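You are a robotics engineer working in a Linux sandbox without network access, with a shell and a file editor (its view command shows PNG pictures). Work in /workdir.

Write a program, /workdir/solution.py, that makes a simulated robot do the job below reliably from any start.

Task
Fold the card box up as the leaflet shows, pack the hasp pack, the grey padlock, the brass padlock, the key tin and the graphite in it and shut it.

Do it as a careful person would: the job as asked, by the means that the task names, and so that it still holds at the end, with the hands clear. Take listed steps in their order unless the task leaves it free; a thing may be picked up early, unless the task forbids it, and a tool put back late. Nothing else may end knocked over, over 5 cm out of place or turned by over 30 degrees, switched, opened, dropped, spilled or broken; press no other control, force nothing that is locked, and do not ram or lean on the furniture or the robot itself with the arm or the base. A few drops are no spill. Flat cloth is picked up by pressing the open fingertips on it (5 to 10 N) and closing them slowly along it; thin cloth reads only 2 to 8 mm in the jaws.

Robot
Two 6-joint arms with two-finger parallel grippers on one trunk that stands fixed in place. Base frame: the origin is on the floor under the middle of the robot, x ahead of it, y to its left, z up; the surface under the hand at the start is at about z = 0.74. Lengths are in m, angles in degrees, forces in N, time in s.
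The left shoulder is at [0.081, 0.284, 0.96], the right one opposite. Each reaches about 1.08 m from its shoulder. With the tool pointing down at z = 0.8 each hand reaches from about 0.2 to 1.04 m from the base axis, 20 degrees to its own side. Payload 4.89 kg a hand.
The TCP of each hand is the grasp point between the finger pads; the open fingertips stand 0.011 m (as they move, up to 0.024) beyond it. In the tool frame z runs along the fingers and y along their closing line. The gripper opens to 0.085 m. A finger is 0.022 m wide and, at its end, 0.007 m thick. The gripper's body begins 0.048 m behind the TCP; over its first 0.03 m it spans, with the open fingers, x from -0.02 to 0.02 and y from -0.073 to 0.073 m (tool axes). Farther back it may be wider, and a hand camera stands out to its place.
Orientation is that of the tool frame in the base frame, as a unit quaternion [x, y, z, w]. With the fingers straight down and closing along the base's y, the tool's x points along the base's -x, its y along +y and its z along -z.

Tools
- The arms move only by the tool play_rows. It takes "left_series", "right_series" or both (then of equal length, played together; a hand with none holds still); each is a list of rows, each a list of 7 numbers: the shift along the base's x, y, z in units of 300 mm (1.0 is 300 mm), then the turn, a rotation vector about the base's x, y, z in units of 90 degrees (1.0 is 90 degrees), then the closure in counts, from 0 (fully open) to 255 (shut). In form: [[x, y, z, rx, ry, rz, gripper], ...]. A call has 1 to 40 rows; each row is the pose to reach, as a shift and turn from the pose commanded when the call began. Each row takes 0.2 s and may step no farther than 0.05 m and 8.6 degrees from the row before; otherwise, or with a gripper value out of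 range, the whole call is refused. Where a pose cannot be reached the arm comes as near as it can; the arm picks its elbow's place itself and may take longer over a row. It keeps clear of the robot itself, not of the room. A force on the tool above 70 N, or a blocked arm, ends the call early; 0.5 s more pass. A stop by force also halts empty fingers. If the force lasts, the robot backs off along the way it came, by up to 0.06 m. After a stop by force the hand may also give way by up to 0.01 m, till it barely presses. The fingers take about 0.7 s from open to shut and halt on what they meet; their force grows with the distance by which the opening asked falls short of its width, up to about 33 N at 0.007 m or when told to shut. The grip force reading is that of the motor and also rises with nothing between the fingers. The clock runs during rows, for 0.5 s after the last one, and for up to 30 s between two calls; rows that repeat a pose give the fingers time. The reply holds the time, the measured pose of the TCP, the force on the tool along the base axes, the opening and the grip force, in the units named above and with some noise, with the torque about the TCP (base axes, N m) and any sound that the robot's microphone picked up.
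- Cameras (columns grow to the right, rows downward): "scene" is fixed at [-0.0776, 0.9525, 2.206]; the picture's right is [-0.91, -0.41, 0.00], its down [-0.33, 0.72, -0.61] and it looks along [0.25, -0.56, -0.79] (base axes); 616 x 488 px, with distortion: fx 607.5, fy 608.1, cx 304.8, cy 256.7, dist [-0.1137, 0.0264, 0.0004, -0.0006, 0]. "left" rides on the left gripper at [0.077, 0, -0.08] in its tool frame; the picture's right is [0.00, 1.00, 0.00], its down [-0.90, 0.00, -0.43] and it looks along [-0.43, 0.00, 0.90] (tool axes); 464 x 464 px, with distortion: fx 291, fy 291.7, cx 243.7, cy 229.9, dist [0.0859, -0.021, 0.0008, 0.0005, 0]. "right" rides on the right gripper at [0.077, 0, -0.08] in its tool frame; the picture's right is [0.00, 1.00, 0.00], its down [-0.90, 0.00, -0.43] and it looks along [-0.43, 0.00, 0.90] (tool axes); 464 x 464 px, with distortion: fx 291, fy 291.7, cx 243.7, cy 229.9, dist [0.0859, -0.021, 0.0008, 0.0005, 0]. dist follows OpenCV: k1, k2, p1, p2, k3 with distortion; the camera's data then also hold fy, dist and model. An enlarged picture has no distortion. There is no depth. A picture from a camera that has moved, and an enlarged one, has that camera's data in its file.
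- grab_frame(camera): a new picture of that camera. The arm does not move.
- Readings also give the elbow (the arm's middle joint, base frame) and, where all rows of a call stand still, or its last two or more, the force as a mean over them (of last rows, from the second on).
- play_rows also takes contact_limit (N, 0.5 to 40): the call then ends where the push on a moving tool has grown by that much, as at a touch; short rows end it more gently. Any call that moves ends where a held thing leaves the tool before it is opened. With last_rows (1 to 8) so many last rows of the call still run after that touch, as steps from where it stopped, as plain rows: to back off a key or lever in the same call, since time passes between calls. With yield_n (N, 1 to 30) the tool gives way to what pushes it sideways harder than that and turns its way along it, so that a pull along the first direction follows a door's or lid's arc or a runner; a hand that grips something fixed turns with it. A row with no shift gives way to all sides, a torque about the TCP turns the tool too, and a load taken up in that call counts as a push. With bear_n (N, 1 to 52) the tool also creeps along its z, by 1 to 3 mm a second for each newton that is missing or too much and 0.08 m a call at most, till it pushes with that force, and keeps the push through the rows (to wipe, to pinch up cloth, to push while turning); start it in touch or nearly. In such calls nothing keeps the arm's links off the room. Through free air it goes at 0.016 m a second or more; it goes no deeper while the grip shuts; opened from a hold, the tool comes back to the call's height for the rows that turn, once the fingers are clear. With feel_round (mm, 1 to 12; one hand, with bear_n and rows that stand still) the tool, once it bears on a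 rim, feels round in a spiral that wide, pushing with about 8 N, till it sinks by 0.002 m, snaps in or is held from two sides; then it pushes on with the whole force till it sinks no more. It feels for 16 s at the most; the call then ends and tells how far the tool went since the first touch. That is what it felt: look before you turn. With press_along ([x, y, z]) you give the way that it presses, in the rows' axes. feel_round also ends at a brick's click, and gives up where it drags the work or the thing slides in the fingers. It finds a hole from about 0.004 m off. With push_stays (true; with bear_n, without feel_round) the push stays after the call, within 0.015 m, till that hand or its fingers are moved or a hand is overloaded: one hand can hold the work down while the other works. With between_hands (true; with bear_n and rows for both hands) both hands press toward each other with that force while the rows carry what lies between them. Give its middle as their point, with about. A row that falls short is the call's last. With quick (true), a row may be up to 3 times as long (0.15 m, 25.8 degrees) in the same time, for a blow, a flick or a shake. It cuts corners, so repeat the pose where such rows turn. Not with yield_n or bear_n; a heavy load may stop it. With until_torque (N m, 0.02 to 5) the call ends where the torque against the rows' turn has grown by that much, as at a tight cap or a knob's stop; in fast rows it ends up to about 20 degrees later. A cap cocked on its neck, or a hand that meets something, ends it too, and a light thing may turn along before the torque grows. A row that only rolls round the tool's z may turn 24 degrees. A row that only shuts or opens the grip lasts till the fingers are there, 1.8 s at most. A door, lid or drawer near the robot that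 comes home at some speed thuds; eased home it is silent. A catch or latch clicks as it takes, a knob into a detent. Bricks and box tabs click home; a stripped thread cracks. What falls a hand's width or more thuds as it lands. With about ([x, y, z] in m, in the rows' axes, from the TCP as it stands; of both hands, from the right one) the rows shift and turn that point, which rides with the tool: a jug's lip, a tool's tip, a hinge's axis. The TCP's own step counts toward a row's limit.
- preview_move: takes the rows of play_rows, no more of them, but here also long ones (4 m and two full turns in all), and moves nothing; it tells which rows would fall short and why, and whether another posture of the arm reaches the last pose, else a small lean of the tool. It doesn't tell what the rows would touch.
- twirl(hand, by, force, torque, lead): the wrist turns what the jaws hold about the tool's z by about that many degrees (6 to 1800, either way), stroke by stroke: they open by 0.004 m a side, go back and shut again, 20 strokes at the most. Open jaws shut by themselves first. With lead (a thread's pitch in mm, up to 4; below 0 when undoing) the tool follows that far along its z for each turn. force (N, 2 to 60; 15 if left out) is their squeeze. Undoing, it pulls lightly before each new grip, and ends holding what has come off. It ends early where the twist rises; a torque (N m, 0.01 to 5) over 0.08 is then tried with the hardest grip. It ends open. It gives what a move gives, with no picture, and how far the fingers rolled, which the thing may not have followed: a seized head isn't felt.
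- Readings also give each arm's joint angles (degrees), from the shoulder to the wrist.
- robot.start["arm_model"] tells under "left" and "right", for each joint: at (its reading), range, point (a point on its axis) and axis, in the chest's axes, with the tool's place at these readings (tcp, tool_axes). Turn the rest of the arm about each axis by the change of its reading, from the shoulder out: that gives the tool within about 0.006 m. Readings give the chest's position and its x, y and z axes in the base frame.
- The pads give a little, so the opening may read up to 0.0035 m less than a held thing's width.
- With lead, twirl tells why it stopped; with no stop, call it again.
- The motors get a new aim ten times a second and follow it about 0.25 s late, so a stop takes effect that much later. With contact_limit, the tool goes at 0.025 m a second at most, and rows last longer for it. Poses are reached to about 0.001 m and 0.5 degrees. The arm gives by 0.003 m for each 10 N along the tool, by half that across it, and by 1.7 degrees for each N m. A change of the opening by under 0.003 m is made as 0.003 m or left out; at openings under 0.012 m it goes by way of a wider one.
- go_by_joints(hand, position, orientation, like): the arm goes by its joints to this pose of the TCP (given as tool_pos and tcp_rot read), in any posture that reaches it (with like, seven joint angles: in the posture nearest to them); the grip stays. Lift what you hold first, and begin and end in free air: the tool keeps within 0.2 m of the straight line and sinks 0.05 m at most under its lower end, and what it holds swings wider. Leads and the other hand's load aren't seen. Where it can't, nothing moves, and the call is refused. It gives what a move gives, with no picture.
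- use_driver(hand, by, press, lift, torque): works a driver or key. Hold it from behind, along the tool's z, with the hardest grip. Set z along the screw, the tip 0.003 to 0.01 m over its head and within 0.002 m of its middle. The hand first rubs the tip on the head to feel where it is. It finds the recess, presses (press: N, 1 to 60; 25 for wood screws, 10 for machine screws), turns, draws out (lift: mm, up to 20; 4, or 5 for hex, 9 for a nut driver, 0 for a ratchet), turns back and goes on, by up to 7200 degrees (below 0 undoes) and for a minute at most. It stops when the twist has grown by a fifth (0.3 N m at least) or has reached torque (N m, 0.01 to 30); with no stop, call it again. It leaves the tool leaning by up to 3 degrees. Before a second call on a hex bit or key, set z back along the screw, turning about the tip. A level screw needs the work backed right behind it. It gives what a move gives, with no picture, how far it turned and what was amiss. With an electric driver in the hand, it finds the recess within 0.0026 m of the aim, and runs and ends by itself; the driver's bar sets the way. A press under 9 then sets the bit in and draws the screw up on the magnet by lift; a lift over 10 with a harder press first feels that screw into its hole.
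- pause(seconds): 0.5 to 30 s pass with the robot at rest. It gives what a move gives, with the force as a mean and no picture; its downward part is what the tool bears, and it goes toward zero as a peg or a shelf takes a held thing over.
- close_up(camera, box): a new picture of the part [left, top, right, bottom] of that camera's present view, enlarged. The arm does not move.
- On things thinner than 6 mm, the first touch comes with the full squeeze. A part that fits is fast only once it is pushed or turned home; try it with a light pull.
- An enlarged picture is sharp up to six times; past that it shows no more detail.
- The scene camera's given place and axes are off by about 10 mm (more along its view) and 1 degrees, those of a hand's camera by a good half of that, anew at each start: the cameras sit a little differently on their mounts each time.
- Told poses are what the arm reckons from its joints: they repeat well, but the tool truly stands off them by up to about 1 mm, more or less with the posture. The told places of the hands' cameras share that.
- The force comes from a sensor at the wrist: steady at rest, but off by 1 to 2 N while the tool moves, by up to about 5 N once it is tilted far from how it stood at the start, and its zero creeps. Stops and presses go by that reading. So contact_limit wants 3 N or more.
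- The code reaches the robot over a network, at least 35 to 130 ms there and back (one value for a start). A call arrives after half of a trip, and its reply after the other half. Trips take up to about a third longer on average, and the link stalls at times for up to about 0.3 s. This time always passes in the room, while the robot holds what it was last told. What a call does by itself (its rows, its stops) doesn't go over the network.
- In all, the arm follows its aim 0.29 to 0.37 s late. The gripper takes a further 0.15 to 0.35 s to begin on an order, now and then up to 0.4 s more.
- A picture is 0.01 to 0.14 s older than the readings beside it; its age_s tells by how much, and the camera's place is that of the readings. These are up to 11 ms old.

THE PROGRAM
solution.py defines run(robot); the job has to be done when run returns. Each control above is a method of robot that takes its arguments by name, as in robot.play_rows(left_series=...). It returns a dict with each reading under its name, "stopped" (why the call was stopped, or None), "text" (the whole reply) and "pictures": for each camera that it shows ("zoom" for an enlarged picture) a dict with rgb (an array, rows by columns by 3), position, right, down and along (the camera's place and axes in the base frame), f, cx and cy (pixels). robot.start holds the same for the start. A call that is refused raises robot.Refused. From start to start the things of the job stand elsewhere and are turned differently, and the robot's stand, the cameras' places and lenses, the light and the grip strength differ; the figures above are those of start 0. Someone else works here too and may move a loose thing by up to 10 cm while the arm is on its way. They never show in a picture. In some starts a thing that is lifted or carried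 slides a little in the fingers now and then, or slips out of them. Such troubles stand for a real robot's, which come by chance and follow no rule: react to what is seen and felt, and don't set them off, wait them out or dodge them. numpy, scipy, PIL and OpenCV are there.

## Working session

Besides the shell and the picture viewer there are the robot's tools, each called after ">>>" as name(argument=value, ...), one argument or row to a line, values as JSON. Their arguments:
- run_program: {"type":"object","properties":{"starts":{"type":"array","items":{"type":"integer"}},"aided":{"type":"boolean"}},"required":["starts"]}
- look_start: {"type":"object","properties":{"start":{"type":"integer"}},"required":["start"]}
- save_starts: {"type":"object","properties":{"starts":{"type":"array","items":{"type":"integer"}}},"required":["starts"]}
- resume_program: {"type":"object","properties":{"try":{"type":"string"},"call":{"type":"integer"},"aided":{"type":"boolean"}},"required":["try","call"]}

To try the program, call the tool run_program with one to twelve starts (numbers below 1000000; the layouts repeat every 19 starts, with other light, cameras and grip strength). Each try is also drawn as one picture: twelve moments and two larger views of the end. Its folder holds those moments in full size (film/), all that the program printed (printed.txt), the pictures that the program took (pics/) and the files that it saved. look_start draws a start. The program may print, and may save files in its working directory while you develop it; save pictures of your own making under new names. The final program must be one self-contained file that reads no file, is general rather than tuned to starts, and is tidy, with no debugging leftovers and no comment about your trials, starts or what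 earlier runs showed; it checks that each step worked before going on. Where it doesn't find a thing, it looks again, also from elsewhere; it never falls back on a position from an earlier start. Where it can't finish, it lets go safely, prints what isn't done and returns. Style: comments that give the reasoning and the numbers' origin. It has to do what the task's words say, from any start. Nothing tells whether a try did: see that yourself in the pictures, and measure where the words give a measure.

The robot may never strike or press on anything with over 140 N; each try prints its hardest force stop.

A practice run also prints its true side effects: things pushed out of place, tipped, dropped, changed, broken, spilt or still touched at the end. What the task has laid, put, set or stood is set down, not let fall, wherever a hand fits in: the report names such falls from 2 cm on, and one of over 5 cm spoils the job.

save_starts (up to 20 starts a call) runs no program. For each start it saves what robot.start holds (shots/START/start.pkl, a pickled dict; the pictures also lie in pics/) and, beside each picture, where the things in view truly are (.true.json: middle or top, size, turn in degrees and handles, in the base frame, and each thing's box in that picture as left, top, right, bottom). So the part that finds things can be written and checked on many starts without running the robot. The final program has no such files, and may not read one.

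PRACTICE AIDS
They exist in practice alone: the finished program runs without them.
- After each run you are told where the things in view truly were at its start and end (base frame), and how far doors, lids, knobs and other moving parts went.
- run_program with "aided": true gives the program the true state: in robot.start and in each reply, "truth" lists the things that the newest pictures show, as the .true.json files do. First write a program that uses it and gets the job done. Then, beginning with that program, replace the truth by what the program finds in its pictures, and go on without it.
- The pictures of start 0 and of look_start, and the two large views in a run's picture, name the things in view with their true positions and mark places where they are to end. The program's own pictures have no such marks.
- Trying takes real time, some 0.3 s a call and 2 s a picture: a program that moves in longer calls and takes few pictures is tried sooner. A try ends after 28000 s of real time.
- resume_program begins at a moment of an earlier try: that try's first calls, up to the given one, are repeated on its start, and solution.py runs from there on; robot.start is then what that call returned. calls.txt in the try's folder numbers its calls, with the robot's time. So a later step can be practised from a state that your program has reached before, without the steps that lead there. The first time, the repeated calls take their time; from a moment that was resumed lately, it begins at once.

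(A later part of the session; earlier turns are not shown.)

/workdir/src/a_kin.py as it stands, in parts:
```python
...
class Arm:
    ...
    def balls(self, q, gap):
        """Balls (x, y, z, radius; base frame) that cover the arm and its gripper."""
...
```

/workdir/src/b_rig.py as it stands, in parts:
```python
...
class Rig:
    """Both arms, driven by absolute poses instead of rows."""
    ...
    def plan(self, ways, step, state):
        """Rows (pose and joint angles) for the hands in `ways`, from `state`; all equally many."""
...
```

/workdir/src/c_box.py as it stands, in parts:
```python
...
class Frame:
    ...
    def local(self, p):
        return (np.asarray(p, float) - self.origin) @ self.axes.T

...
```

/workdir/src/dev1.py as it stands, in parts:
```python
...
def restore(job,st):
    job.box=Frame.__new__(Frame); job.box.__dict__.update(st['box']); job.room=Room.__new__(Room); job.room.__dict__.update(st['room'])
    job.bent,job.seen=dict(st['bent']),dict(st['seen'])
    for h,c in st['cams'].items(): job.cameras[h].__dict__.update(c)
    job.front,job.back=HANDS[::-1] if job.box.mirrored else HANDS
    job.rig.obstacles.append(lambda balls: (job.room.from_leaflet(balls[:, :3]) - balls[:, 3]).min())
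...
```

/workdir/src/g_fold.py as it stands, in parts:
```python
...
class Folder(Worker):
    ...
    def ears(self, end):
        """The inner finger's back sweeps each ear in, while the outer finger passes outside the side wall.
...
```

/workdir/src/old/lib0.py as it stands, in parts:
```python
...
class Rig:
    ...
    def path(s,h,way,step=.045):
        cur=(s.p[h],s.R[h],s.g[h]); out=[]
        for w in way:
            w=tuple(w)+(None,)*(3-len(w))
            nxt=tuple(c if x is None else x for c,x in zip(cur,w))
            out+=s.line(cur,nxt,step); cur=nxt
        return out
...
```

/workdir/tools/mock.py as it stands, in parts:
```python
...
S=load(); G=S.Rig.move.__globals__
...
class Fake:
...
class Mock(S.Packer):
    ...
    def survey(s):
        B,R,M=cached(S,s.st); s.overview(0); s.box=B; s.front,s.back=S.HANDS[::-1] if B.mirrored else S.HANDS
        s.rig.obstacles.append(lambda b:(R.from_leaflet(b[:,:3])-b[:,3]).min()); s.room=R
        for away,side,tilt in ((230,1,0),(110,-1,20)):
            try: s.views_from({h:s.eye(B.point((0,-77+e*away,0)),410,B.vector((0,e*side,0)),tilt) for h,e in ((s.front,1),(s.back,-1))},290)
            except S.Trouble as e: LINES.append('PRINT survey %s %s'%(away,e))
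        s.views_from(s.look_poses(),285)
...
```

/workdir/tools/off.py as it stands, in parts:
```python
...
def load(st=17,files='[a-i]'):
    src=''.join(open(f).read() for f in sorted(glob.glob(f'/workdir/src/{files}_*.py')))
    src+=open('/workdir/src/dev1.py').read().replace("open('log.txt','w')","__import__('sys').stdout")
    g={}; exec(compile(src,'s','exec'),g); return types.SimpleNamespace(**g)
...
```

```bash
cd /workdir && cat > /tmp/t7.py <<'E'
import sys; sys.path.insert(0,'/workdir/tools')
from mock import *
st=pickle.load(open('/workdir/runs/044_start14/state4.pkl','rb'))
j=Mock(Fake(14)); j.st=14; j.d=survey(14)[1]; j.survey(); S.restore(j,st)
print(j.box.origin,np.degrees(j.box.heading))
orig=S.Rig.clearance
def cl(self,stages,step=45):
    r=orig(self,stages,step)
    if min(r)<0 and len(stages)==1:
        state=self.state()
        for h,rows in self.plan(stages[0],step,state).items(): state[h]=rows[int(np.argmin(r))]
        b={h:self.arms[h].balls(q,p.gap) for h,(p,q) in state.items()}
        d=np.linalg.norm(b['left'][:,None,:3]-b['right'][None,:,:3],axis=2)-b['left'][:,None,3]-b['right'][None,:,3]
        i,k=np.unravel_index(d.argmin(),d.shape)
        print(round(min(r)),'arms',round(d.min()),i,k,{h:j.box.local(p.tip) for h,(p,q) in state.items()},'leaflet',[round(self.obstacles[-1](b[h])) for h in b])
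    return r
S.Rig.clearance=cl
try: j.ears('back')
except Exception as e: print(e)
E
OMP_NUM_THREADS=1 python3 /tmp/t7.py
```

```text
[ 520.7 -298.   740. ] -80.48158392229237
-22 arms 118 44 44 {'left': array([ 134., -126.,   16.]), 'right': array([-0. , 35. , 22.8])} leaflet [-22, 65]
retry
```

```bash
cd /workdir && for s in 17 0 9 14; do grep -n -E "glance|^==" runs/044_start$s/log.txt | awk '/==/{st=$2} /glance/{gsub(/[\[\]]/," "); m=$4; if($5>m)m=$5; if($6>m)m=$6; printf "%s:%.2f ", st, -m/$3} END{print ""}'; done; python3 tools/ov.py 044_start17 225 226
```

```text
1:0.01 1:-0.08 1:-0.19 2:-0.59 3:-0.38 4:-0.34 5:-0.59 6:-0.75 7:-0.09 7:-0.53 7:0.65 7:0.63 8:0.09 9:-0.46 10:-0.15 11:-0.38 12:-0.14 13:-0.30 14:-0.40 14:0.05 14:0.11 14:0.04 14:0.23 14:0.11 
1:-0.44 1:-0.25 1:-0.26 2:-0.38 3:-0.35 4:-0.24 5:-0.73 6:-0.58 7:-0.05 7:-0.67 7:0.76 7:0.79 8:0.04 9:-0.52 10:-0.69 11:-0.36 
1:-0.26 1:-0.29 1:-0.04 2:-0.14 3:-0.14 4:0.27 4:0.27 5:-0.77 6:-0.61 7:-0.10 7:-0.44 7:0.60 7:0.59 8:0.30 8:0.31 9:-0.26 10:-0.14 11:-0.34 
1:-0.31 1:-0.24 1:-0.31 2:-0.56 3:-0.44 3:0.06 3:-0.21 3:-0.23 4:-0.14 4:-0.09 4:-0.15 4:-0.10 
```

View /workdir/v/o.png

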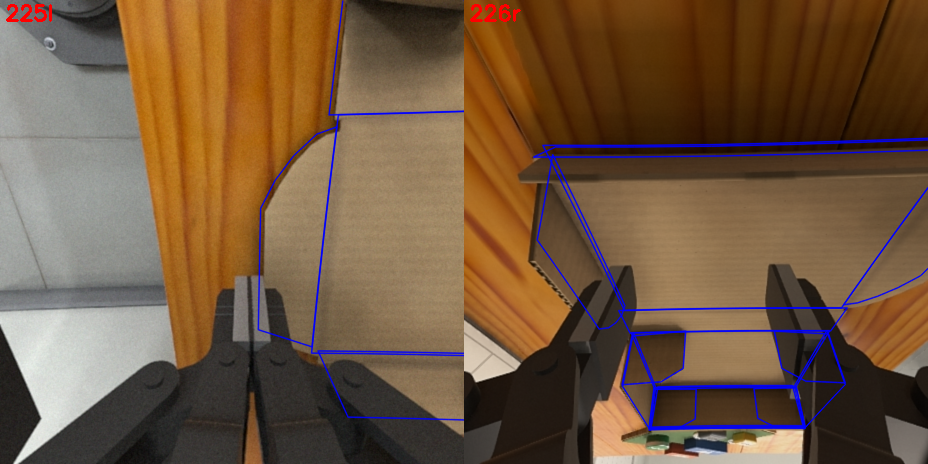

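```bash
cd /workdir && for s in 17 0 9; do grep -h -E "look.*\{'" runs/044_start$s/log.txt | sed 's/.*\] {//' | tr '\n' ' ' | tr -d "'}"; echo; done; python3 - <<'E'
import pickle,numpy as np
k=pickle.load(open('/workdir/runs/044_start17/kept.pkl','rb'))
for n in (190,191,222,223,254,255,274,275):
    print(n,{t['name'][9:]:(t.get('now'),t['centre'][2]) for t in k[n][2] if any(w in t['name'] for w in ('lid','back wall'))})
print(k[225][4])
E
```

```text
far side: 87 near side: 86 far front ear: 90, near front ear: 99 front wall: 89 far back ear: 80, near back ear: 82 tuck: 63 back wall: 2, tuck: 62 far wing: 91 near wing: 92 back wall: 40, tuck: 113 lid: 83 lid: 83 lid: 83 lid: 83 
near side: 86 far side: 87 far front ear: 87, near front ear: 94 front wall: 90 far back ear: 81, near back ear: 83 tuck: 63 back wall: 3, tuck: 63 far wing: 88 near wing: 93 back wall: 40, tuck: 104 
near side: 87 far side: 86 far front ear: 96, near front ear: 101 front wall: 91 far back ear: 79, near back ear: 81 tuck: 65 back wall: 1, tuck: 64 far wing: 89 near wing: 95 back wall: 41, tuck: 105 
190 {'lid flap': (63.0, 0.766), 'left lid wing': (0.2, 0.746), 'lid': (-3.4, 0.746)}
191 {'lid flap': (63.0, 0.766), 'left lid wing': (0.2, 0.746), 'lid': (-3.4, 0.746)}
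222 {'left lid wing': (93.8, 0.772), 'lid flap': (62.9, 0.779), 'lid': (-0.8, 0.753)}
223 {'left lid wing': (93.8, 0.772), 'lid flap': (62.9, 0.779), 'lid': (-0.8, 0.753)}
254 {'left lid wing': (93.8, 0.772), 'lid flap': (62.9, 0.778), 'lid': (-1.2, 0.753)}
255 {'left lid wing': (93.8, 0.772), 'lid flap': (62.9, 0.778), 'lid': (-1.2, 0.753)}
274 {'lid flap': (59.5, 0.902), 'left lid wing': (93.8, 0.845), 'lid': (-0.1, 0.828), 'right lid wing': (93.2, 0.845)}
275 {'lid flap': (59.5, 0.902), 'left lid wing': (93.8, 0.845), 'lid': (-0.1, 0.828), 'right lid wing': (93.2, 0.845)}
{'far side': 89, 'far front ear': 89, 'far back ear': np.float64(79.70515649558088), 'near side': 89, 'near front ear': 89, 'near back ear': np.float64(81.79298125759544), 'front wall': 90, 'wall top': 92, 'inner wall': 88, 'tuck': np.float64(62.257352752205364), 'back wall': np.float64(2.4925789986010414), 'far wing': np.float64(90.67586329254326)}
```

```bash
cd /workdir; ls; wc -l src/*
```

```text
pics
runs
shots
solution.py
src
start0
tools
v
    121 src/a_kin.py
    143 src/b_rig.py
     77 src/c_box.py
    282 src/d_eyes.py
     89 src/dev1.py
     64 src/e_items.py
    215 src/f_work.py
    354 src/g_fold.py
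    238 src/h_pack.py
      9 src/hook_trace.py
     13 src/i_run.py
     29 src/m.py
      0 src/old
   1634 total
```

```bash
cd /workdir; cat src/a_kin.py src/b_rig.py
```

```text
import contextlib
import itertools
import re

import numpy as np
import cv2
from scipy.optimize import least_squares
from scipy.spatial import ConvexHull
from scipy.spatial.transform import Rotation

HANDS = ("left", "right")
UP = np.array([0.0, 0.0, 1.0])
TABLE = 740.0


class Trouble(Exception):
    """A step did not work out and cannot be mended."""


def unit(v):
    v = np.asarray(v, float)
    return v / np.linalg.norm(v)


def ray(angle):
    return np.array([np.cos(angle), np.sin(angle)])


def turn(rotvec):
    return cv2.Rodrigues(np.asarray(rotvec, float))[0]


def rotvec(matrix):
    return Rotation.from_matrix(matrix).as_rotvec()


def axes(fingers, camera):
    """Tool axes (columns) with z along `fingers` and the hand camera on the side `camera`."""
    z = unit(fingers)
    x = unit(camera - z * np.dot(camera, z))
    return np.column_stack([x, np.cross(z, x), z])


def tip_reach(gap):
    """How far the fingertips stand beyond the TCP: they swing on a 57.5 mm link,
    from the stated 11 mm when open to 24 mm when shut."""
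    return np.sqrt(57.5 ** 2 - (gap / 2 - 5.5) ** 2) - 33.0


def chain(a, b, radius, count):
    return np.column_stack([np.linspace(a, b, count), np.full(count, radius)])


def gripper_balls(gap):
    """Balls (x, y, z, radius; tool frame) that cover the gripper, its camera and its cable box."""
    tip, share = tip_reach(gap), gap / 85
    parts = [chain((0, 0, -190), (0, 0, -85), 42, 5), chain((45, 0, -115), (80, 0, -101), 25, 3),
             chain((-40, 0, -103), (-40, 0, -103), 27, 1)]
    for side in (-1, 1):
        knuckle = (0, side * (gap / 2 + 21), tip - 51)
        parts += [chain((0, side * (gap / 2 + 3), tip - 10), (0, side * (gap / 2 + 3), tip - 40), 11, 3),
                  chain(knuckle, (0, side * (53 + 8 * share), -64 - 24 * share), 14, 4),
                  chain((0, side * (gap / 2 + 6), tip - 52), (0, side * 13, -78), 19, 3)]
    return np.vstack(parts)


class Arm:
    """Kinematics of one arm, from the model that the robot tells at the start."""
    USED = [0, 1, 3, 4, 5, 6]

    def __init__(self, model, chest):
        self.zero = np.radians(model["at"])[self.USED]
        self.range = np.radians(model["range"])[self.USED]
        self.points = np.array(model["point"])[self.USED] * 1000 + chest
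        self.base = self.points[0, :2]
        self.axes = np.array([unit(a) for a in np.array(model["axis"])[self.USED]])
        self.tcp = np.array(model["tcp"]) * 1000 + chest
        self.tool = Rotation.from_matrix(np.array(model["tool_axes"]).T).as_matrix()

    def forward(self, q):
        R, t, points, dirs = np.eye(3), np.zeros(3), [], []
        for point, axis, change in zip(self.points, self.axes, q - self.zero):
            points.append(R @ point + t)
            dirs.append(R @ axis)
            R = R @ turn(axis * change)
            t = points[-1] - R @ point
        return R @ self.tcp + t, R @ self.tool, np.array(points), np.array(dirs)

    def solve(self, p, R, q):
        """Joint angles next to q that give the pose, or None."""
        for _ in range(40):
            at, tool, points, dirs = self.forward(q)
            error = np.r_[(p - at) / 300, cv2.Rodrigues(R @ tool.T)[0].ravel()]
            if np.abs(error).max() < 1e-3:
                return q
            J = np.hstack([np.cross(dirs, at - points) / 300, dirs]).T
            step = np.linalg.solve(J.T @ J + 1e-4 * np.eye(6), J.T @ error)
            q = q + step * min(1, 0.4 / np.abs(step).max())
        return None

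    def within(self, q):
        """Whether all joints are off their stops, and the elbow well short of straight."""
        margin = np.radians([3, 3, 10, 3, 3, 3])
        return bool(np.all(q > self.range[:, 0] + margin) and np.all(q < self.range[:, 1] - margin.min()))

    def balls(self, q, gap):
        """Balls (x, y, z, radius; base frame) that cover the arm and its gripper."""
        at, tool, (_, shoulder, elbow, wrist1, wrist2, _), dirs = self.forward(q)
        inward = unit(wrist2 - wrist1)
        upper = elbow + inward * np.dot(shoulder - elbow, inward)
        wrist3 = at - tool[:, 2] * 242
        hand = gripper_balls(gap)
        hand[:, :3] = hand[:, :3] @ tool.T + at
        return np.vstack([chain(shoulder, upper, 60, 8), chain(upper, elbow, 62, 3), chain(elbow, wrist1, 42, 12),
                          chain(wrist1 - inward * 20, wrist2, 42, 5),
                          chain(wrist2 + unit(wrist2 - wrist3) * 25, wrist3, 42, 5),
                          chain(wrist3 - tool[:, 2] * 28, wrist3 + tool[:, 2] * 30, 42, 3), hand])


def ball_gap(a, b):
    return (np.linalg.norm(a[:, None, :3] - b[None, :, :3], axis=2) - a[:, None, 3] - b[None, :, 3]).min()


class Pose:
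    """TCP position (mm, base frame), tool axes and jaw opening (mm)."""

    def __init__(self, p, R, gap):
        self.p, self.R, self.gap = np.asarray(p, float), R, gap

    @property
    def tip(self):
        return self.p + self.R[:, 2] * tip_reach(self.gap)

    def moved(self, shift=(0, 0, 0), gap=None):
        return Pose(self.p + shift, self.R, self.gap if gap is None else gap)


class Rig:
    """Both arms, driven by absolute poses instead of rows."""
    ROW_TURN = np.radians(8.3)      # just under the 8.6 degrees that a row may turn

    def __init__(self, robot):
        self.robot, self.reply = robot, robot.start
        chest = np.array(robot.start["chest position"]) * 1000
        self.arms = {h: Arm(robot.start["arm_model"][h], chest) for h in HANDS}
        self.aim = {h: self.measured(h) for h in HANDS}
        self.obstacles, self.clicks = [], 0

    def measured(self, hand):
        return Pose(np.array(self.reply[hand + "_tool_pos"]) * 1000,
                    Rotation.from_quat(self.reply[hand + "_tcp_rot"]).as_matrix(), min(self.opening(hand), 85))

    def opening(self, hand):
        return self.reply[hand + "_finger_gap"] * 1000

    def force(self, hand):
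        return np.array(self.reply.get(hand + "_mean force", self.reply[hand + "_contact_force"]), float)

    def joints(self, hand):
        return np.radians(self.reply[hand + "_joint angles"])[Arm.USED]

    def settle(self, hand):
        """Take the measured pose as the aim, after the robot has chosen the aim itself."""
        self.aim[hand] = self.measured(hand).moved(gap=self.aim[hand].gap)

    def line(self, hand, a, b, q, step):
        """Rows from pose a to pose b and their joint angles. The wrist rolls whichever way round
        its last joint allows."""
        arm = self.arms[hand]
        across = np.cross(a.R[:, 2], b.R[:, 2])
        swing = across / max(np.linalg.norm(across), 1e-9) * np.arccos(np.clip(a.R[:, 2] @ b.R[:, 2], -1, 1))
        short = rotvec((turn(swing) @ a.R).T @ b.R)[2]
        for roll in (short, short - np.copysign(2 * np.pi, short)):
            count = max(np.linalg.norm(b.p - a.p) / step, np.hypot(np.linalg.norm(swing), roll) / self.ROW_TURN)
            count = max(1, int(np.ceil(count - 1e-6)))
            poses, angles, now = [], [], q
            for t in np.arange(1, count + 1) / count:
                pose = Pose(a.p + (b.p - a.p) * t, turn(swing * t) @ a.R @ turn(UP * roll * t),
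                            a.gap + (b.gap - a.gap) * t)
                now = arm.solve(pose.p, pose.R, now)
                if now is None or not arm.within(now):
                    break
                poses.append(pose)
                angles.append(now)
            else:
                return poses, angles
        raise Trouble(f"the {hand} arm cannot reach {np.round(b.p)}")

    def plan(self, ways, step, state):
        """Rows (pose and joint angles) for the hands in `ways`, from `state`; all equally many."""
        rows = {}
        for hand, way in ways.items():
            rows[hand] = [state[hand]]
            for goal in way:
                pose, q = rows[hand][-1]
                rows[hand] += zip(*self.line(hand, pose, goal, q, step))
        count = max(map(len, rows.values()))
        return {h: (r + r[-1:] * (count - len(r)))[1:] for h, r in rows.items()}

    def state(self):
        return {h: (self.aim[h], self.joints(h)) for h in HANDS}

    def clearance(self, stages, step=45):
        """Row by row, the room (mm) between the arms, or an arm and an obstacle, if these moves were made in turn."""
        state, rooms = self.state(), []
        for ways in stages:
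            for row in zip(*[[(h, r) for r in rows] for h, rows in self.plan(ways, step, state).items()]):
                state.update(row)
                balls = {h: self.arms[h].balls(q, pose.gap) for h, (pose, q) in state.items()}
                rooms.append(min([ball_gap(*balls.values())] + [room(balls[h]) for room in self.obstacles for h in ways]))
        return rooms

    def can(self, stages):
        with contextlib.suppress(Trouble):
            return min(self.clearance(stages)) > 5
        return False

    def move(self, ways, step=45, rest=0, carrying=False, **options):
        """Run each hand along its list of poses, `step` mm a row, then stand for `rest` rows.
        Gives the robot's reason if it stopped early."""
        room = min(self.clearance([ways], step))
        if room < 6: log("   !! room", round(room))  # dev
        if room < 0:
            raise Trouble("there is no room for the arms")
        rows = {h: [pose for pose, _ in r + r[-1:] * rest] for h, r in self.plan(ways, step, self.state()).items()}
        count = max(map(len, rows.values()))
        first = 0
        while first < count:
            last = min(first + 40, count)
            # A call ends before it has turned a hand by half a turn, where a rotation vector flips.
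            while any(np.linalg.norm(rotvec(pose.R @ self.aim[h].R.T)) > 2.9
                      for h in rows for pose in rows[h][first:last]):
                last -= 1
            series = {h + "_series": [self.row(h, pose) for pose in rows[h][first:last]] for h in rows}
            self.reply = self.robot.play_rows(**series, **options)
            self.clicks += str(self.reply.get("heard")).count("click")
            self.aim.update({h: rows[h][last - 1] for h in rows})
            stop = self.reply["stopped"]
            if stop:
                for h in rows:
                    self.settle(h)
                if carrying or "left the tool" not in stop:
                    return stop
                # Card that springs out of the fingers is no loss: go on with the row that was cut short.
                last = first + int(re.search(r"row (\d+)", stop).group(1)) - 1
                for h in rows:
                    rows[h].insert(last, rows[h][max(last - 1, 0)])
                count += 1
            first = last
        return None

    def go(self, ways, **options):
        """A move that has no reason to stop early."""
        stop = self.move(ways, **options)
        if stop:
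            raise Trouble(stop)

    def wait(self, seconds):
        self.reply = self.robot.pause(seconds=seconds)

    def row(self, hand, pose):
        aim = self.aim[hand]
        return [*map(float, (pose.p - aim.p) / 300), *map(float, rotvec(pose.R @ aim.R.T) / (np.pi / 2)),
                int(round(np.clip(255 * (1 - pose.gap / 85), 0, 255)))]
```

```bash
cd /workdir; cat src/c_box.py src/d_eyes.py
```

```text
def band(*rows):
    """An outline that is symmetric in x, from its (half width, y) rows."""
    return [(x, y) for x, y in rows] + [(-x, y) for x, y in rows[::-1]]


# The flat blank, measured in the box's frame. For each panel: the panel that it hangs on, a point on its
# crease, the way out from that crease, and its outline. The card is 3 mm thick and bends about its middle.
CARD = 3.0
PANELS = {
    "floor": (None, (0, 0), (0, 1), band((101.3, -89), (101.3, 89))),
    "front wall": ("floor", (0, 89), (0, 1), band((102.5, 89), (102.5, 137.9))),
    "wall top": ("front wall", (0, 137.9), (0, 1), band((100, 137.9), (99.6, 144.7))),
    "inner wall": ("wall top", (0, 144.7), (0, 1), band((99.6, 144.7), (96.5, 193))),
    "back wall": ("floor", (0, -89), (0, -1), band((102.5, -138.4), (102.5, -89))),
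    "lid": ("back wall", (0, -138.4), (0, -1), band((97.5, -307), (97.5, -138.4))),
    "tuck": ("lid", (0, -307), (0, -1), band((80.5, -348), (92.5, -307))),
}
SIDES = {"far": 1, "near": -1}
PANELS.update({
    f"{side} {name}": (parent.format(side), np.multiply(point, (s, 1)), np.multiply(out, (s, 1)),
                       np.multiply(outline, (s, 1)))
    for side, s in SIDES.items() for name, parent, point, out, outline in (
        ("side", "floor", (101.3, 0), (1, 0), [(101.3, -86), (150.8, -86), (150.8, 86), (101.3, 86)]),
        ("front ear", "{} side", (0, 86), (0, 1), [(104, 86), (149, 86), (149, 125), (139, 146), (104, 146)]),
        ("back ear", "{} side", (0, -86), (0, -1), [(104, -86), (149, -86), (149, -123), (139, -143), (104, -143)]),
        ("wing", "lid", (97.5, 0), (1, 0), [(97.5, -144.5), (108, -148), (120, -159.5), (130, -173.5),
                                            (138.3, -191), (138.3, -285), (97.5, -301)]))})


def folded(angles):
    """Each panel's corners (face, corner, xyz) in the box's frame, with the creases at these angles."""
    moves, corners = {None: (np.eye(3), np.zeros(3))}, {}
    for name, (parent, point, out, outline) in PANELS.items():
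        R, t = moves[parent]
        pivot = np.array([*point, CARD / 2])
        bent = R @ turn(np.array([out[1], -out[0], 0]) * np.radians(angles.get(name, 0)))
        moves[name] = bent, R @ pivot + t - bent @ pivot
        flat = np.array([[(x, y, z) for x, y in outline] for z in (0, CARD)])
        corners[name] = flat @ bent.T + moves[name][1]
    return corners


class Frame:
    """The box's own frame: origin on the table under the middle of its floor, y toward the front wall
    and x toward the side that is farther from the robot. The blank is symmetric in x, so a blank that
    lies turned round simply gets a mirrored frame."""

    def __init__(self, x, y, heading, mirrored=None):
        self.origin, self.heading = np.array([x, y, TABLE]), heading
        front = np.array([*ray(heading), 0])
        self.mirrored = bool(front[1] < 0) if mirrored is None else mirrored
        self.axes = np.array([np.cross(front, UP) * (-1 if self.mirrored else 1), front, UP])

    def moved(self, dx, dy, degrees):
        return Frame(*(self.origin[:2] + (dx, dy)), self.heading + np.radians(degrees), self.mirrored)

    def point(self, p):
        return self.origin + np.asarray(p, float) @ self.axes

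    def vector(self, v):
        return np.asarray(v, float) @ self.axes

    def local(self, p):
        return (np.asarray(p, float) - self.origin) @ self.axes.T

    def adopt(self, pose, old):
        """The pose that stands to this frame as `pose` does to the frame `old`."""
        return Pose(self.point(old.local(pose.p)), turn(UP * (self.heading - old.heading)) @ pose.R, pose.gap)

    def pose(self, tip, camera, lean=(0, 0), gap=0):
        """The pose with the middle of the fingertips at `tip`, the hand leaning toward x and y by
        `lean` (degrees) and its camera on the side `camera`."""
        fingers = -self.vector([*np.tan(np.radians(lean)), 1])
        R = axes(fingers, self.vector([*camera, 0]))
        return Pose(self.point(tip) - R[:, 2] * tip_reach(gap), R, gap)


class Camera:
    """What is learnt about a hand camera: the error of its mount (mm and degrees) and its colour cast."""

    def __init__(self):
        self.mount, self.gains = np.zeros(6), np.ones(3, np.float32)


class View:
    """One picture of a hand camera. Colours are judged by their shares of blue and green against red,
    which shade and exposure leave alone: blue is 0.2 of red on the wooden table, 0.6 on card, 1 on paper."""
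    CARD_TINT = np.array([1, 0.82, 0.6])

    def __init__(self, picture, camera, gap=85):
        self.picture, self.camera, self.mount = picture, camera, camera.mount
        self.rgb = np.asarray(picture["rgb"], np.float32) * camera.gains
        red, green, blue = np.moveaxis(cv2.GaussianBlur(self.rgb, (0, 0), 0.7) + 4, 2, 0)
        self.red, self.green, self.blue = red, green / red, blue / red
        # The fingers fill the lower part of the picture, but for the gap between them.
        rows, columns = np.indices(red.shape)
        self.free = (rows < picture["cy"] + 24 + gap / 4) | (abs(columns - picture["cx"]) < 1.05 * gap)
        warm = (red > 30) & (self.blue < 0.78) & (self.green < 0.95) & self.free
        self.card = np.where(warm, np.clip((self.blue - 0.4) / 0.1, -1, 1), 0).astype(np.float32)

    def cast(self, box):
        """The gains that give the flat blank the card's usual tint."""
        on = (self.cover(box, folded({})) > 0) & (self.card > 0)
        return self.CARD_TINT / (1, np.median(self.green[on]), np.median(self.blue[on]))

    def station(self, mount=None):
        """The camera's place and axes (rows), put right by the error of its mount (mm and degrees)."""
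        mount = self.mount if mount is None else mount
        told = np.array([self.picture[key] for key in ("right", "down", "along")])
        return np.array(self.picture["position"]) * 1000 + mount[:3] @ told, turn(np.radians(mount[3:])) @ told

    def pixels(self, points, mount=None):
        place, camera = self.station(mount)
        x, y, z = np.moveaxis((points - place) @ camera.T, -1, 0)
        # What lies beside or behind the camera is put well outside the picture.
        z = np.maximum(z, np.hypot(x, y) / 1.6 + 1e-6)
        x, y = x / z, y / z
        k1, k2, p1, p2, k3 = self.picture["dist"]
        r2 = x * x + y * y
        scale = 1 + r2 * (k1 + r2 * (k2 + r2 * k3))
        u = x * scale + 2 * p1 * x * y + p2 * (r2 + 2 * x * x)
        v = y * scale + 2 * p2 * x * y + p1 * (r2 + 2 * y * y)
        return np.stack([u * self.picture["f"] + self.picture["cx"], v * self.picture["fy"] + self.picture["cy"]], -1)

    @staticmethod
    def read(image, pixels):
        """The image's values at these pixels (rows, columns, 2); 0 outside the picture."""
        return cv2.remap(image.astype(np.float32), pixels.astype(np.float32), None, cv2.INTER_LINEAR)

    def cover(self, box, corners):
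        """Where the box would show in this picture."""
        mask = np.zeros(self.card.shape, np.uint8)
        for panel in corners.values():
            rim = np.linspace(panel, np.roll(panel, -1, 1), 4).reshape(-1, 3)
            outline = self.pixels(box.point(rim))
            cv2.fillConvexPoly(mask, cv2.convexHull(np.round(outline * 16).astype(np.int32)), 1, shift=4)
        return mask

    def ripple(self, box, a, b):
        """How strongly the flutes of a cut edge show along the line from a to b (box frame), or up to
        3 mm beside it. They repeat about every 6 mm; slots, creases and wood grain are plain along their length."""
        line = np.linspace(a, b, int(np.linalg.norm(b - a)))
        pixels = self.pixels(box.point(line + np.arange(-3, 3.1, 0.5)[:, None, None] * np.cross(unit(b - a), UP)))
        shade = np.log(self.read(self.rgb[..., 1], pixels) + 8)
        swing = np.abs(shade[:, 3:-3] - (shade[:, :-6] + shade[:, 6:]) / 2)
        return np.median(swing * self.read(self.free, pixels[:, 3:-3]), 1).max()


class Plan:
    """A square grid on a level plane, to lay pictures out as seen from straight above."""

    def __init__(self, centre, half, cell, height=TABLE):
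        self.corner, self.cell = np.subtract(centre[:2], half), cell
        steps = np.arange(0, 2 * half, cell)
        x, y = np.meshgrid(self.corner[0] + steps, self.corner[1] + steps)
        self.points = np.stack([x, y, np.full(x.shape, height)], -1)

    def draw(self, view, image):
        return view.read(image, view.pixels(self.points))

    def best(self, evidence, stamps):
        """The (score, place, key) of the stamp that gathers the most evidence. Stamps have their origin
        in the middle."""
        found = []
        for key, stamp in stamps:
            _, score, _, cell = cv2.minMaxLoc(cv2.filter2D(evidence, -1, stamp, borderType=cv2.BORDER_CONSTANT))
            found.append((score, self.corner + np.array(cell) * self.cell, key))
        return max(found, key=lambda item: item[0])

    def stamp(self, outlines, half):
        """Convex outlines (mm about the origin) as an image."""
        middle = int(half / self.cell)
        image = np.zeros((2 * middle + 1,) * 2, np.float32)
        for outline in outlines:
            cells = np.round((np.asarray(outline) / self.cell + middle) * 16).astype(np.int32)
            cv2.fillConvexPoly(image, cv2.convexHull(cells), 1, shift=4)
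        return image


def search_box(views, box, angles, swing):
    """The box's rough place: its shape, as the first view's camera would see it on the table, is tried
    everywhere and turned by up to `swing` degrees."""
    plan = Plan(box.origin, 520, 5)
    evidence = np.clip(sum(plan.draw(view, view.card) for view in views), -1, 1)
    eye, corners = views[0].station()[0], folded(angles)

    def shadow(frame, panel):
        rays = frame.point(panel.reshape(-1, 3)) - eye
        return (eye + rays * (TABLE - eye[2]) / rays[:, 2:] - frame.origin)[:, :2]

    frames = [box.moved(0, 0, degrees) for degrees in np.arange(-swing, swing + 1, 3)]
    _, place, frame = plan.best(evidence, ((f, plan.stamp([shadow(f, p) for p in corners.values()], 420))
                                           for f in frames))
    return Frame(*place, frame.heading, box.mirrored)


def rim_points(corners):
    """Points all round each panel (face, point, xyz), with each edge's direction and its panel's middle."""
    points, along, middles = [], [], []
    for name, panel in corners.items():
        outline = np.array(PANELS[name][3])
        for i in range(len(outline)):
            count = int(np.linalg.norm(outline[i] - outline[i - 1]) / 7)
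            share = (np.arange(1, count) / max(count, 1))[None, :, None]
            points.append(panel[:, i - 1, None] + share * (panel[:, i] - panel[:, i - 1])[:, None])
            along += [unit(panel[0, i] - panel[0, i - 1])] * share.size
            middles += [panel.mean((0, 1))] * share.size
    return np.concatenate(points, 1), np.array(along), np.array(middles)


def match_rim(view, box, angles, reach):
    """Pairs the box's outline with the border between card and table, up to `reach` pixels away. Gives the
    points' indices in rim_points, the pixels found and the normals there, and how many points were tried."""
    corners = folded(angles)
    points, along, middles = rim_points(corners)
    faces = view.pixels(box.point(points))
    run = view.pixels(box.point(points[0] + along)) - faces[0]
    normals = run[:, ::-1] * (1, -1) / (np.linalg.norm(run, axis=1, keepdims=True) + 1e-9)
    normals *= np.sign(np.sum(normals * (faces.mean(0) - view.pixels(box.point(middles))), 1))[:, None]
    face = np.argmax(np.sum(faces * normals, 2), 0)
    at = faces[face, np.arange(len(face))]

    def across(image, offsets):
        return view.read(image, at[:, None] + normals[:, None] * np.asarray(offsets)[:, None])

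    outer = across(view.cover(box, corners), [2.5, 4, 6]).max(1) < 0.5
    steps = np.arange(-reach - 3, reach + 3.1, 0.5)
    card, blue = across(view.card, steps), across(view.blue, steps)
    # An edge has card 1.5 to 3 pixels before it and wood as far behind it; of several, the nearest counts.
    last = len(steps) - 12
    before = np.min([card[:, k:k + last] for k in range(4)], 0)
    behind = np.max([card[:, k:k + last] for k in range(9, 13)], 0)
    clean = (before > 0.3) & (behind < -0.3)
    start = np.argmin(np.where(clean, np.abs(steps[6:6 + last]), np.inf), 1)
    window = np.take_along_axis(blue, start[:, None] + np.arange(13), 1)
    inside, outside = window[:, :3].mean(1, keepdims=True), window[:, -3:].mean(1, keepdims=True)
    share = np.clip((window - outside) / np.maximum(inside - outside, 0.05), 0, 1)
    offset = steps[start] + 0.5 * (share.sum(1) - 0.5)
    tried = outer & (np.abs(across(view.card, [-4, 4])).min(1) > 0.3)
    good = np.flatnonzero(outer & clean.any(1))
    return (face[good], good), (at + normals * offset[:, None])[good], normals[good], np.count_nonzero(tried)


def fit_box(views, box, angles, loose=(), calibrate=False):
    """Fits the box's place, and the angles of the `loose` creases, to its outline in the views. With
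    `calibrate` the errors of the cameras' mounts are fitted too. Also gives how many outline points
    agree, and what share that is of those in view."""
    mounts = list({id(view.mount): view.mount for view in views}.values()) if calibrate else []
    # What each unknown may be off by; for a mount it is the stated 5 mm (more along the view) and 0.5 degrees.
    spread = np.r_[10, 10, 3, [10] * len(loose), [5, 5, 8, 0.5, 0.5, 0.5] * len(mounts)]

    def unpack(x):
        bent = {**angles, **{name: angles.get(name, 0) + change for name, change in zip(loose, x[3:])}}
        return box.moved(*x[:3]), bent, dict(zip(map(id, mounts), x[3 + len(loose):].reshape(-1, 6)))

    def misses(x, matches):
        frame, bent, errors = unpack(x)
        points = frame.point(rim_points(folded(bent))[0] if loose else rim)
        return np.concatenate([np.sum((view.pixels(points[index], errors.get(id(view.mount))) - found) * normals, 1)
                               for view, (index, found, normals, _) in zip(views, matches)])

    x, rim = np.zeros(len(spread)), rim_points(folded(angles))[0]
    for reach in (14, 8, 4, 3):
        matches = [match_rim(view, *unpack(x)[:2], reach) for view in views]
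        x = least_squares(lambda x: np.r_[misses(x, matches), 0.5 * x / spread], x, x_scale=spread,
                          loss="cauchy", f_scale=reach / 6, max_nfev=12).x
        for mount in mounts:
            mount[:] = unpack(x)[2][id(mount)]
    agree = np.count_nonzero(np.abs(misses(x, matches)) < 1.5)
    return *unpack(x)[:2], agree, agree / max(sum(match[3] for match in matches), agree, 1)


def overlap(views, box, angles):
    """The pixels of card less those of wood where the box would show."""
    corners = folded(angles)
    return sum(view.card[view.cover(box, corners) > 0].sum() for view in views)


def scan_crease(views, box, angles, name):
    """The angle of one crease at which the box covers the most card and the least wood. Where the
    pictures cannot tell, the angle stays as it was expected. Ears stand before card, so they are
    found by their fluted upper edge instead."""
    def score(angle):
        return overlap(views, box, {**angles, name: angle}) - 3 * abs(angle - angles.get(name, 0))

    def flutes(angle):
        edge = folded({**angles, name: angle})[name].mean(0)[1:3]
        return max(view.ripple(box, *edge) for view in views)

    if name.endswith("ear"):
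        return max(range(-25, 135, 3), key=flutes)
    return max([angles.get(name, 0), *range(-15, 111, 5)], key=score)


def unmoved(views, box, angles):
    """Whether the box is within about 4 mm of this place: then a shift of 8 mm or more fits the pictures
    worse, or along an edge just as well, but never clearly better."""
    here = overlap(views, box, angles)
    gains = np.array([[overlap(views, box.moved(*far * ray(a), 0), angles) - here for a in np.arange(8) * np.pi / 4]
                      for far in (8, 35, 80)])
    log("   glance", gains[0].min().round(), gains.max(1).round())  # dev
    return gains.max() < -0.1 * gains[0].min() and gains[0].min() < -500


class Room:
    """What the box and the hands have to keep to: the table's top, the leaflet and the green board."""
    LEAN = np.radians(28)                       # the leaflet leans back by this much
    HEIGHT, DEPTH, WIDTH = 265, 193, 420        # and its stand measures this
    ITEM_TOP = 30                               # the board with the things on it

    def __init__(self, views):
        plan, raised = (Plan((520, -50), 620, 2, TABLE + height) for height in (0, 11))

        def seen(plan, masks):
            union = np.max([plan.draw(view, mask & view.free) > 0.5 for view, mask in zip(views, masks)], 0)
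            return cv2.morphologyEx(union.astype(np.uint8), cv2.MORPH_OPEN, np.ones((5, 5))) > 0

        wood = seen(plan, [view.card < -0.5 for view in views])
        card = seen(plan, [view.card > 0.5 for view in views])
        paper = seen(plan, [(view.blue > 0.78) & (view.green < 1.1) & (view.red > 90) for view in views])
        green = seen(raised, [view.green > np.maximum(1.0, view.blue + 0.15) for view in views])
        # The leaflet's foot is where, going away from the robot, table or card gives way to paper.
        foot = plan.points[paper & ~np.roll(paper, 1, 1) & np.roll(wood | card, 5, 1) & np.roll(wood | card, 9, 1)]
        if wood.sum() < 10000 or len(foot) < 50 or green.sum() < 1000:
            raise Trouble("the table, the leaflet or the board was not found")
        self.top = ConvexHull(plan.points[wood][:, :2]).equations
        _, labels, stats, _ = cv2.connectedComponentsWithStats(green.astype(np.uint8))
        cells = raised.points[labels == 1 + np.argmax(stats[1:, cv2.CC_STAT_AREA])][:, :2]
        middle, size, degrees = cv2.minAreaRect(cells.astype(np.float32))
        self.board, self.board_half = np.array(middle), np.array(size) / 2 + 5
        self.board_axes = ray(np.radians([degrees, degrees + 90])).T
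        self.set_leaflet(foot[(foot[:, 0] > plan.points[wood][:, 0].min() + 250) & (self.from_board(foot) > 20), :2])

    def set_leaflet(self, points):
        lines = [(normal, distance) for normal in ray(np.radians(np.arange(-35, 35, 0.5))).T
                 for distance in points[::8] @ normal]
        points = max((points[abs(points @ normal - distance) < 3] for normal, distance in lines), key=len)
        self.back = unit([1, -np.polyfit(points[:, 1], points[:, 0], 1)[0]])
        self.foot = np.mean(points @ self.back) - 4     # the sheet's lower edge stands a little proud
        self.across = np.array([-self.back[1], self.back[0]])
        # An end that was hidden may lie as far out as the leaflet's width allows.
        low, high = np.percentile(points @ self.across, [1, 99])
        self.ends = min(low, high - self.WIDTH), max(high, low + self.WIDTH)

    def on_table(self, points):
        return -(points[..., :2] @ self.top[:, :2].T + self.top[:, 2]).max(-1)

    def from_leaflet(self, points):
        """Distance from the leaflet's stand; like the next one it errs low and is negative inside."""
        behind, height = points[..., :2] @ self.back - self.foot, points[..., 2] - TABLE
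        across = points[..., :2] @ self.across
        return np.max([height * np.sin(self.LEAN) - behind * np.cos(self.LEAN), height - self.HEIGHT,
                       behind - self.DEPTH, self.ends[0] - across, across - self.ends[1]], 0)

    def from_board(self, points):
        beside = (np.abs((points[..., :2] - self.board) @ self.board_axes.T) - self.board_half).max(-1)
        return np.maximum(beside, points[..., 2] - TABLE - self.ITEM_TOP)
```

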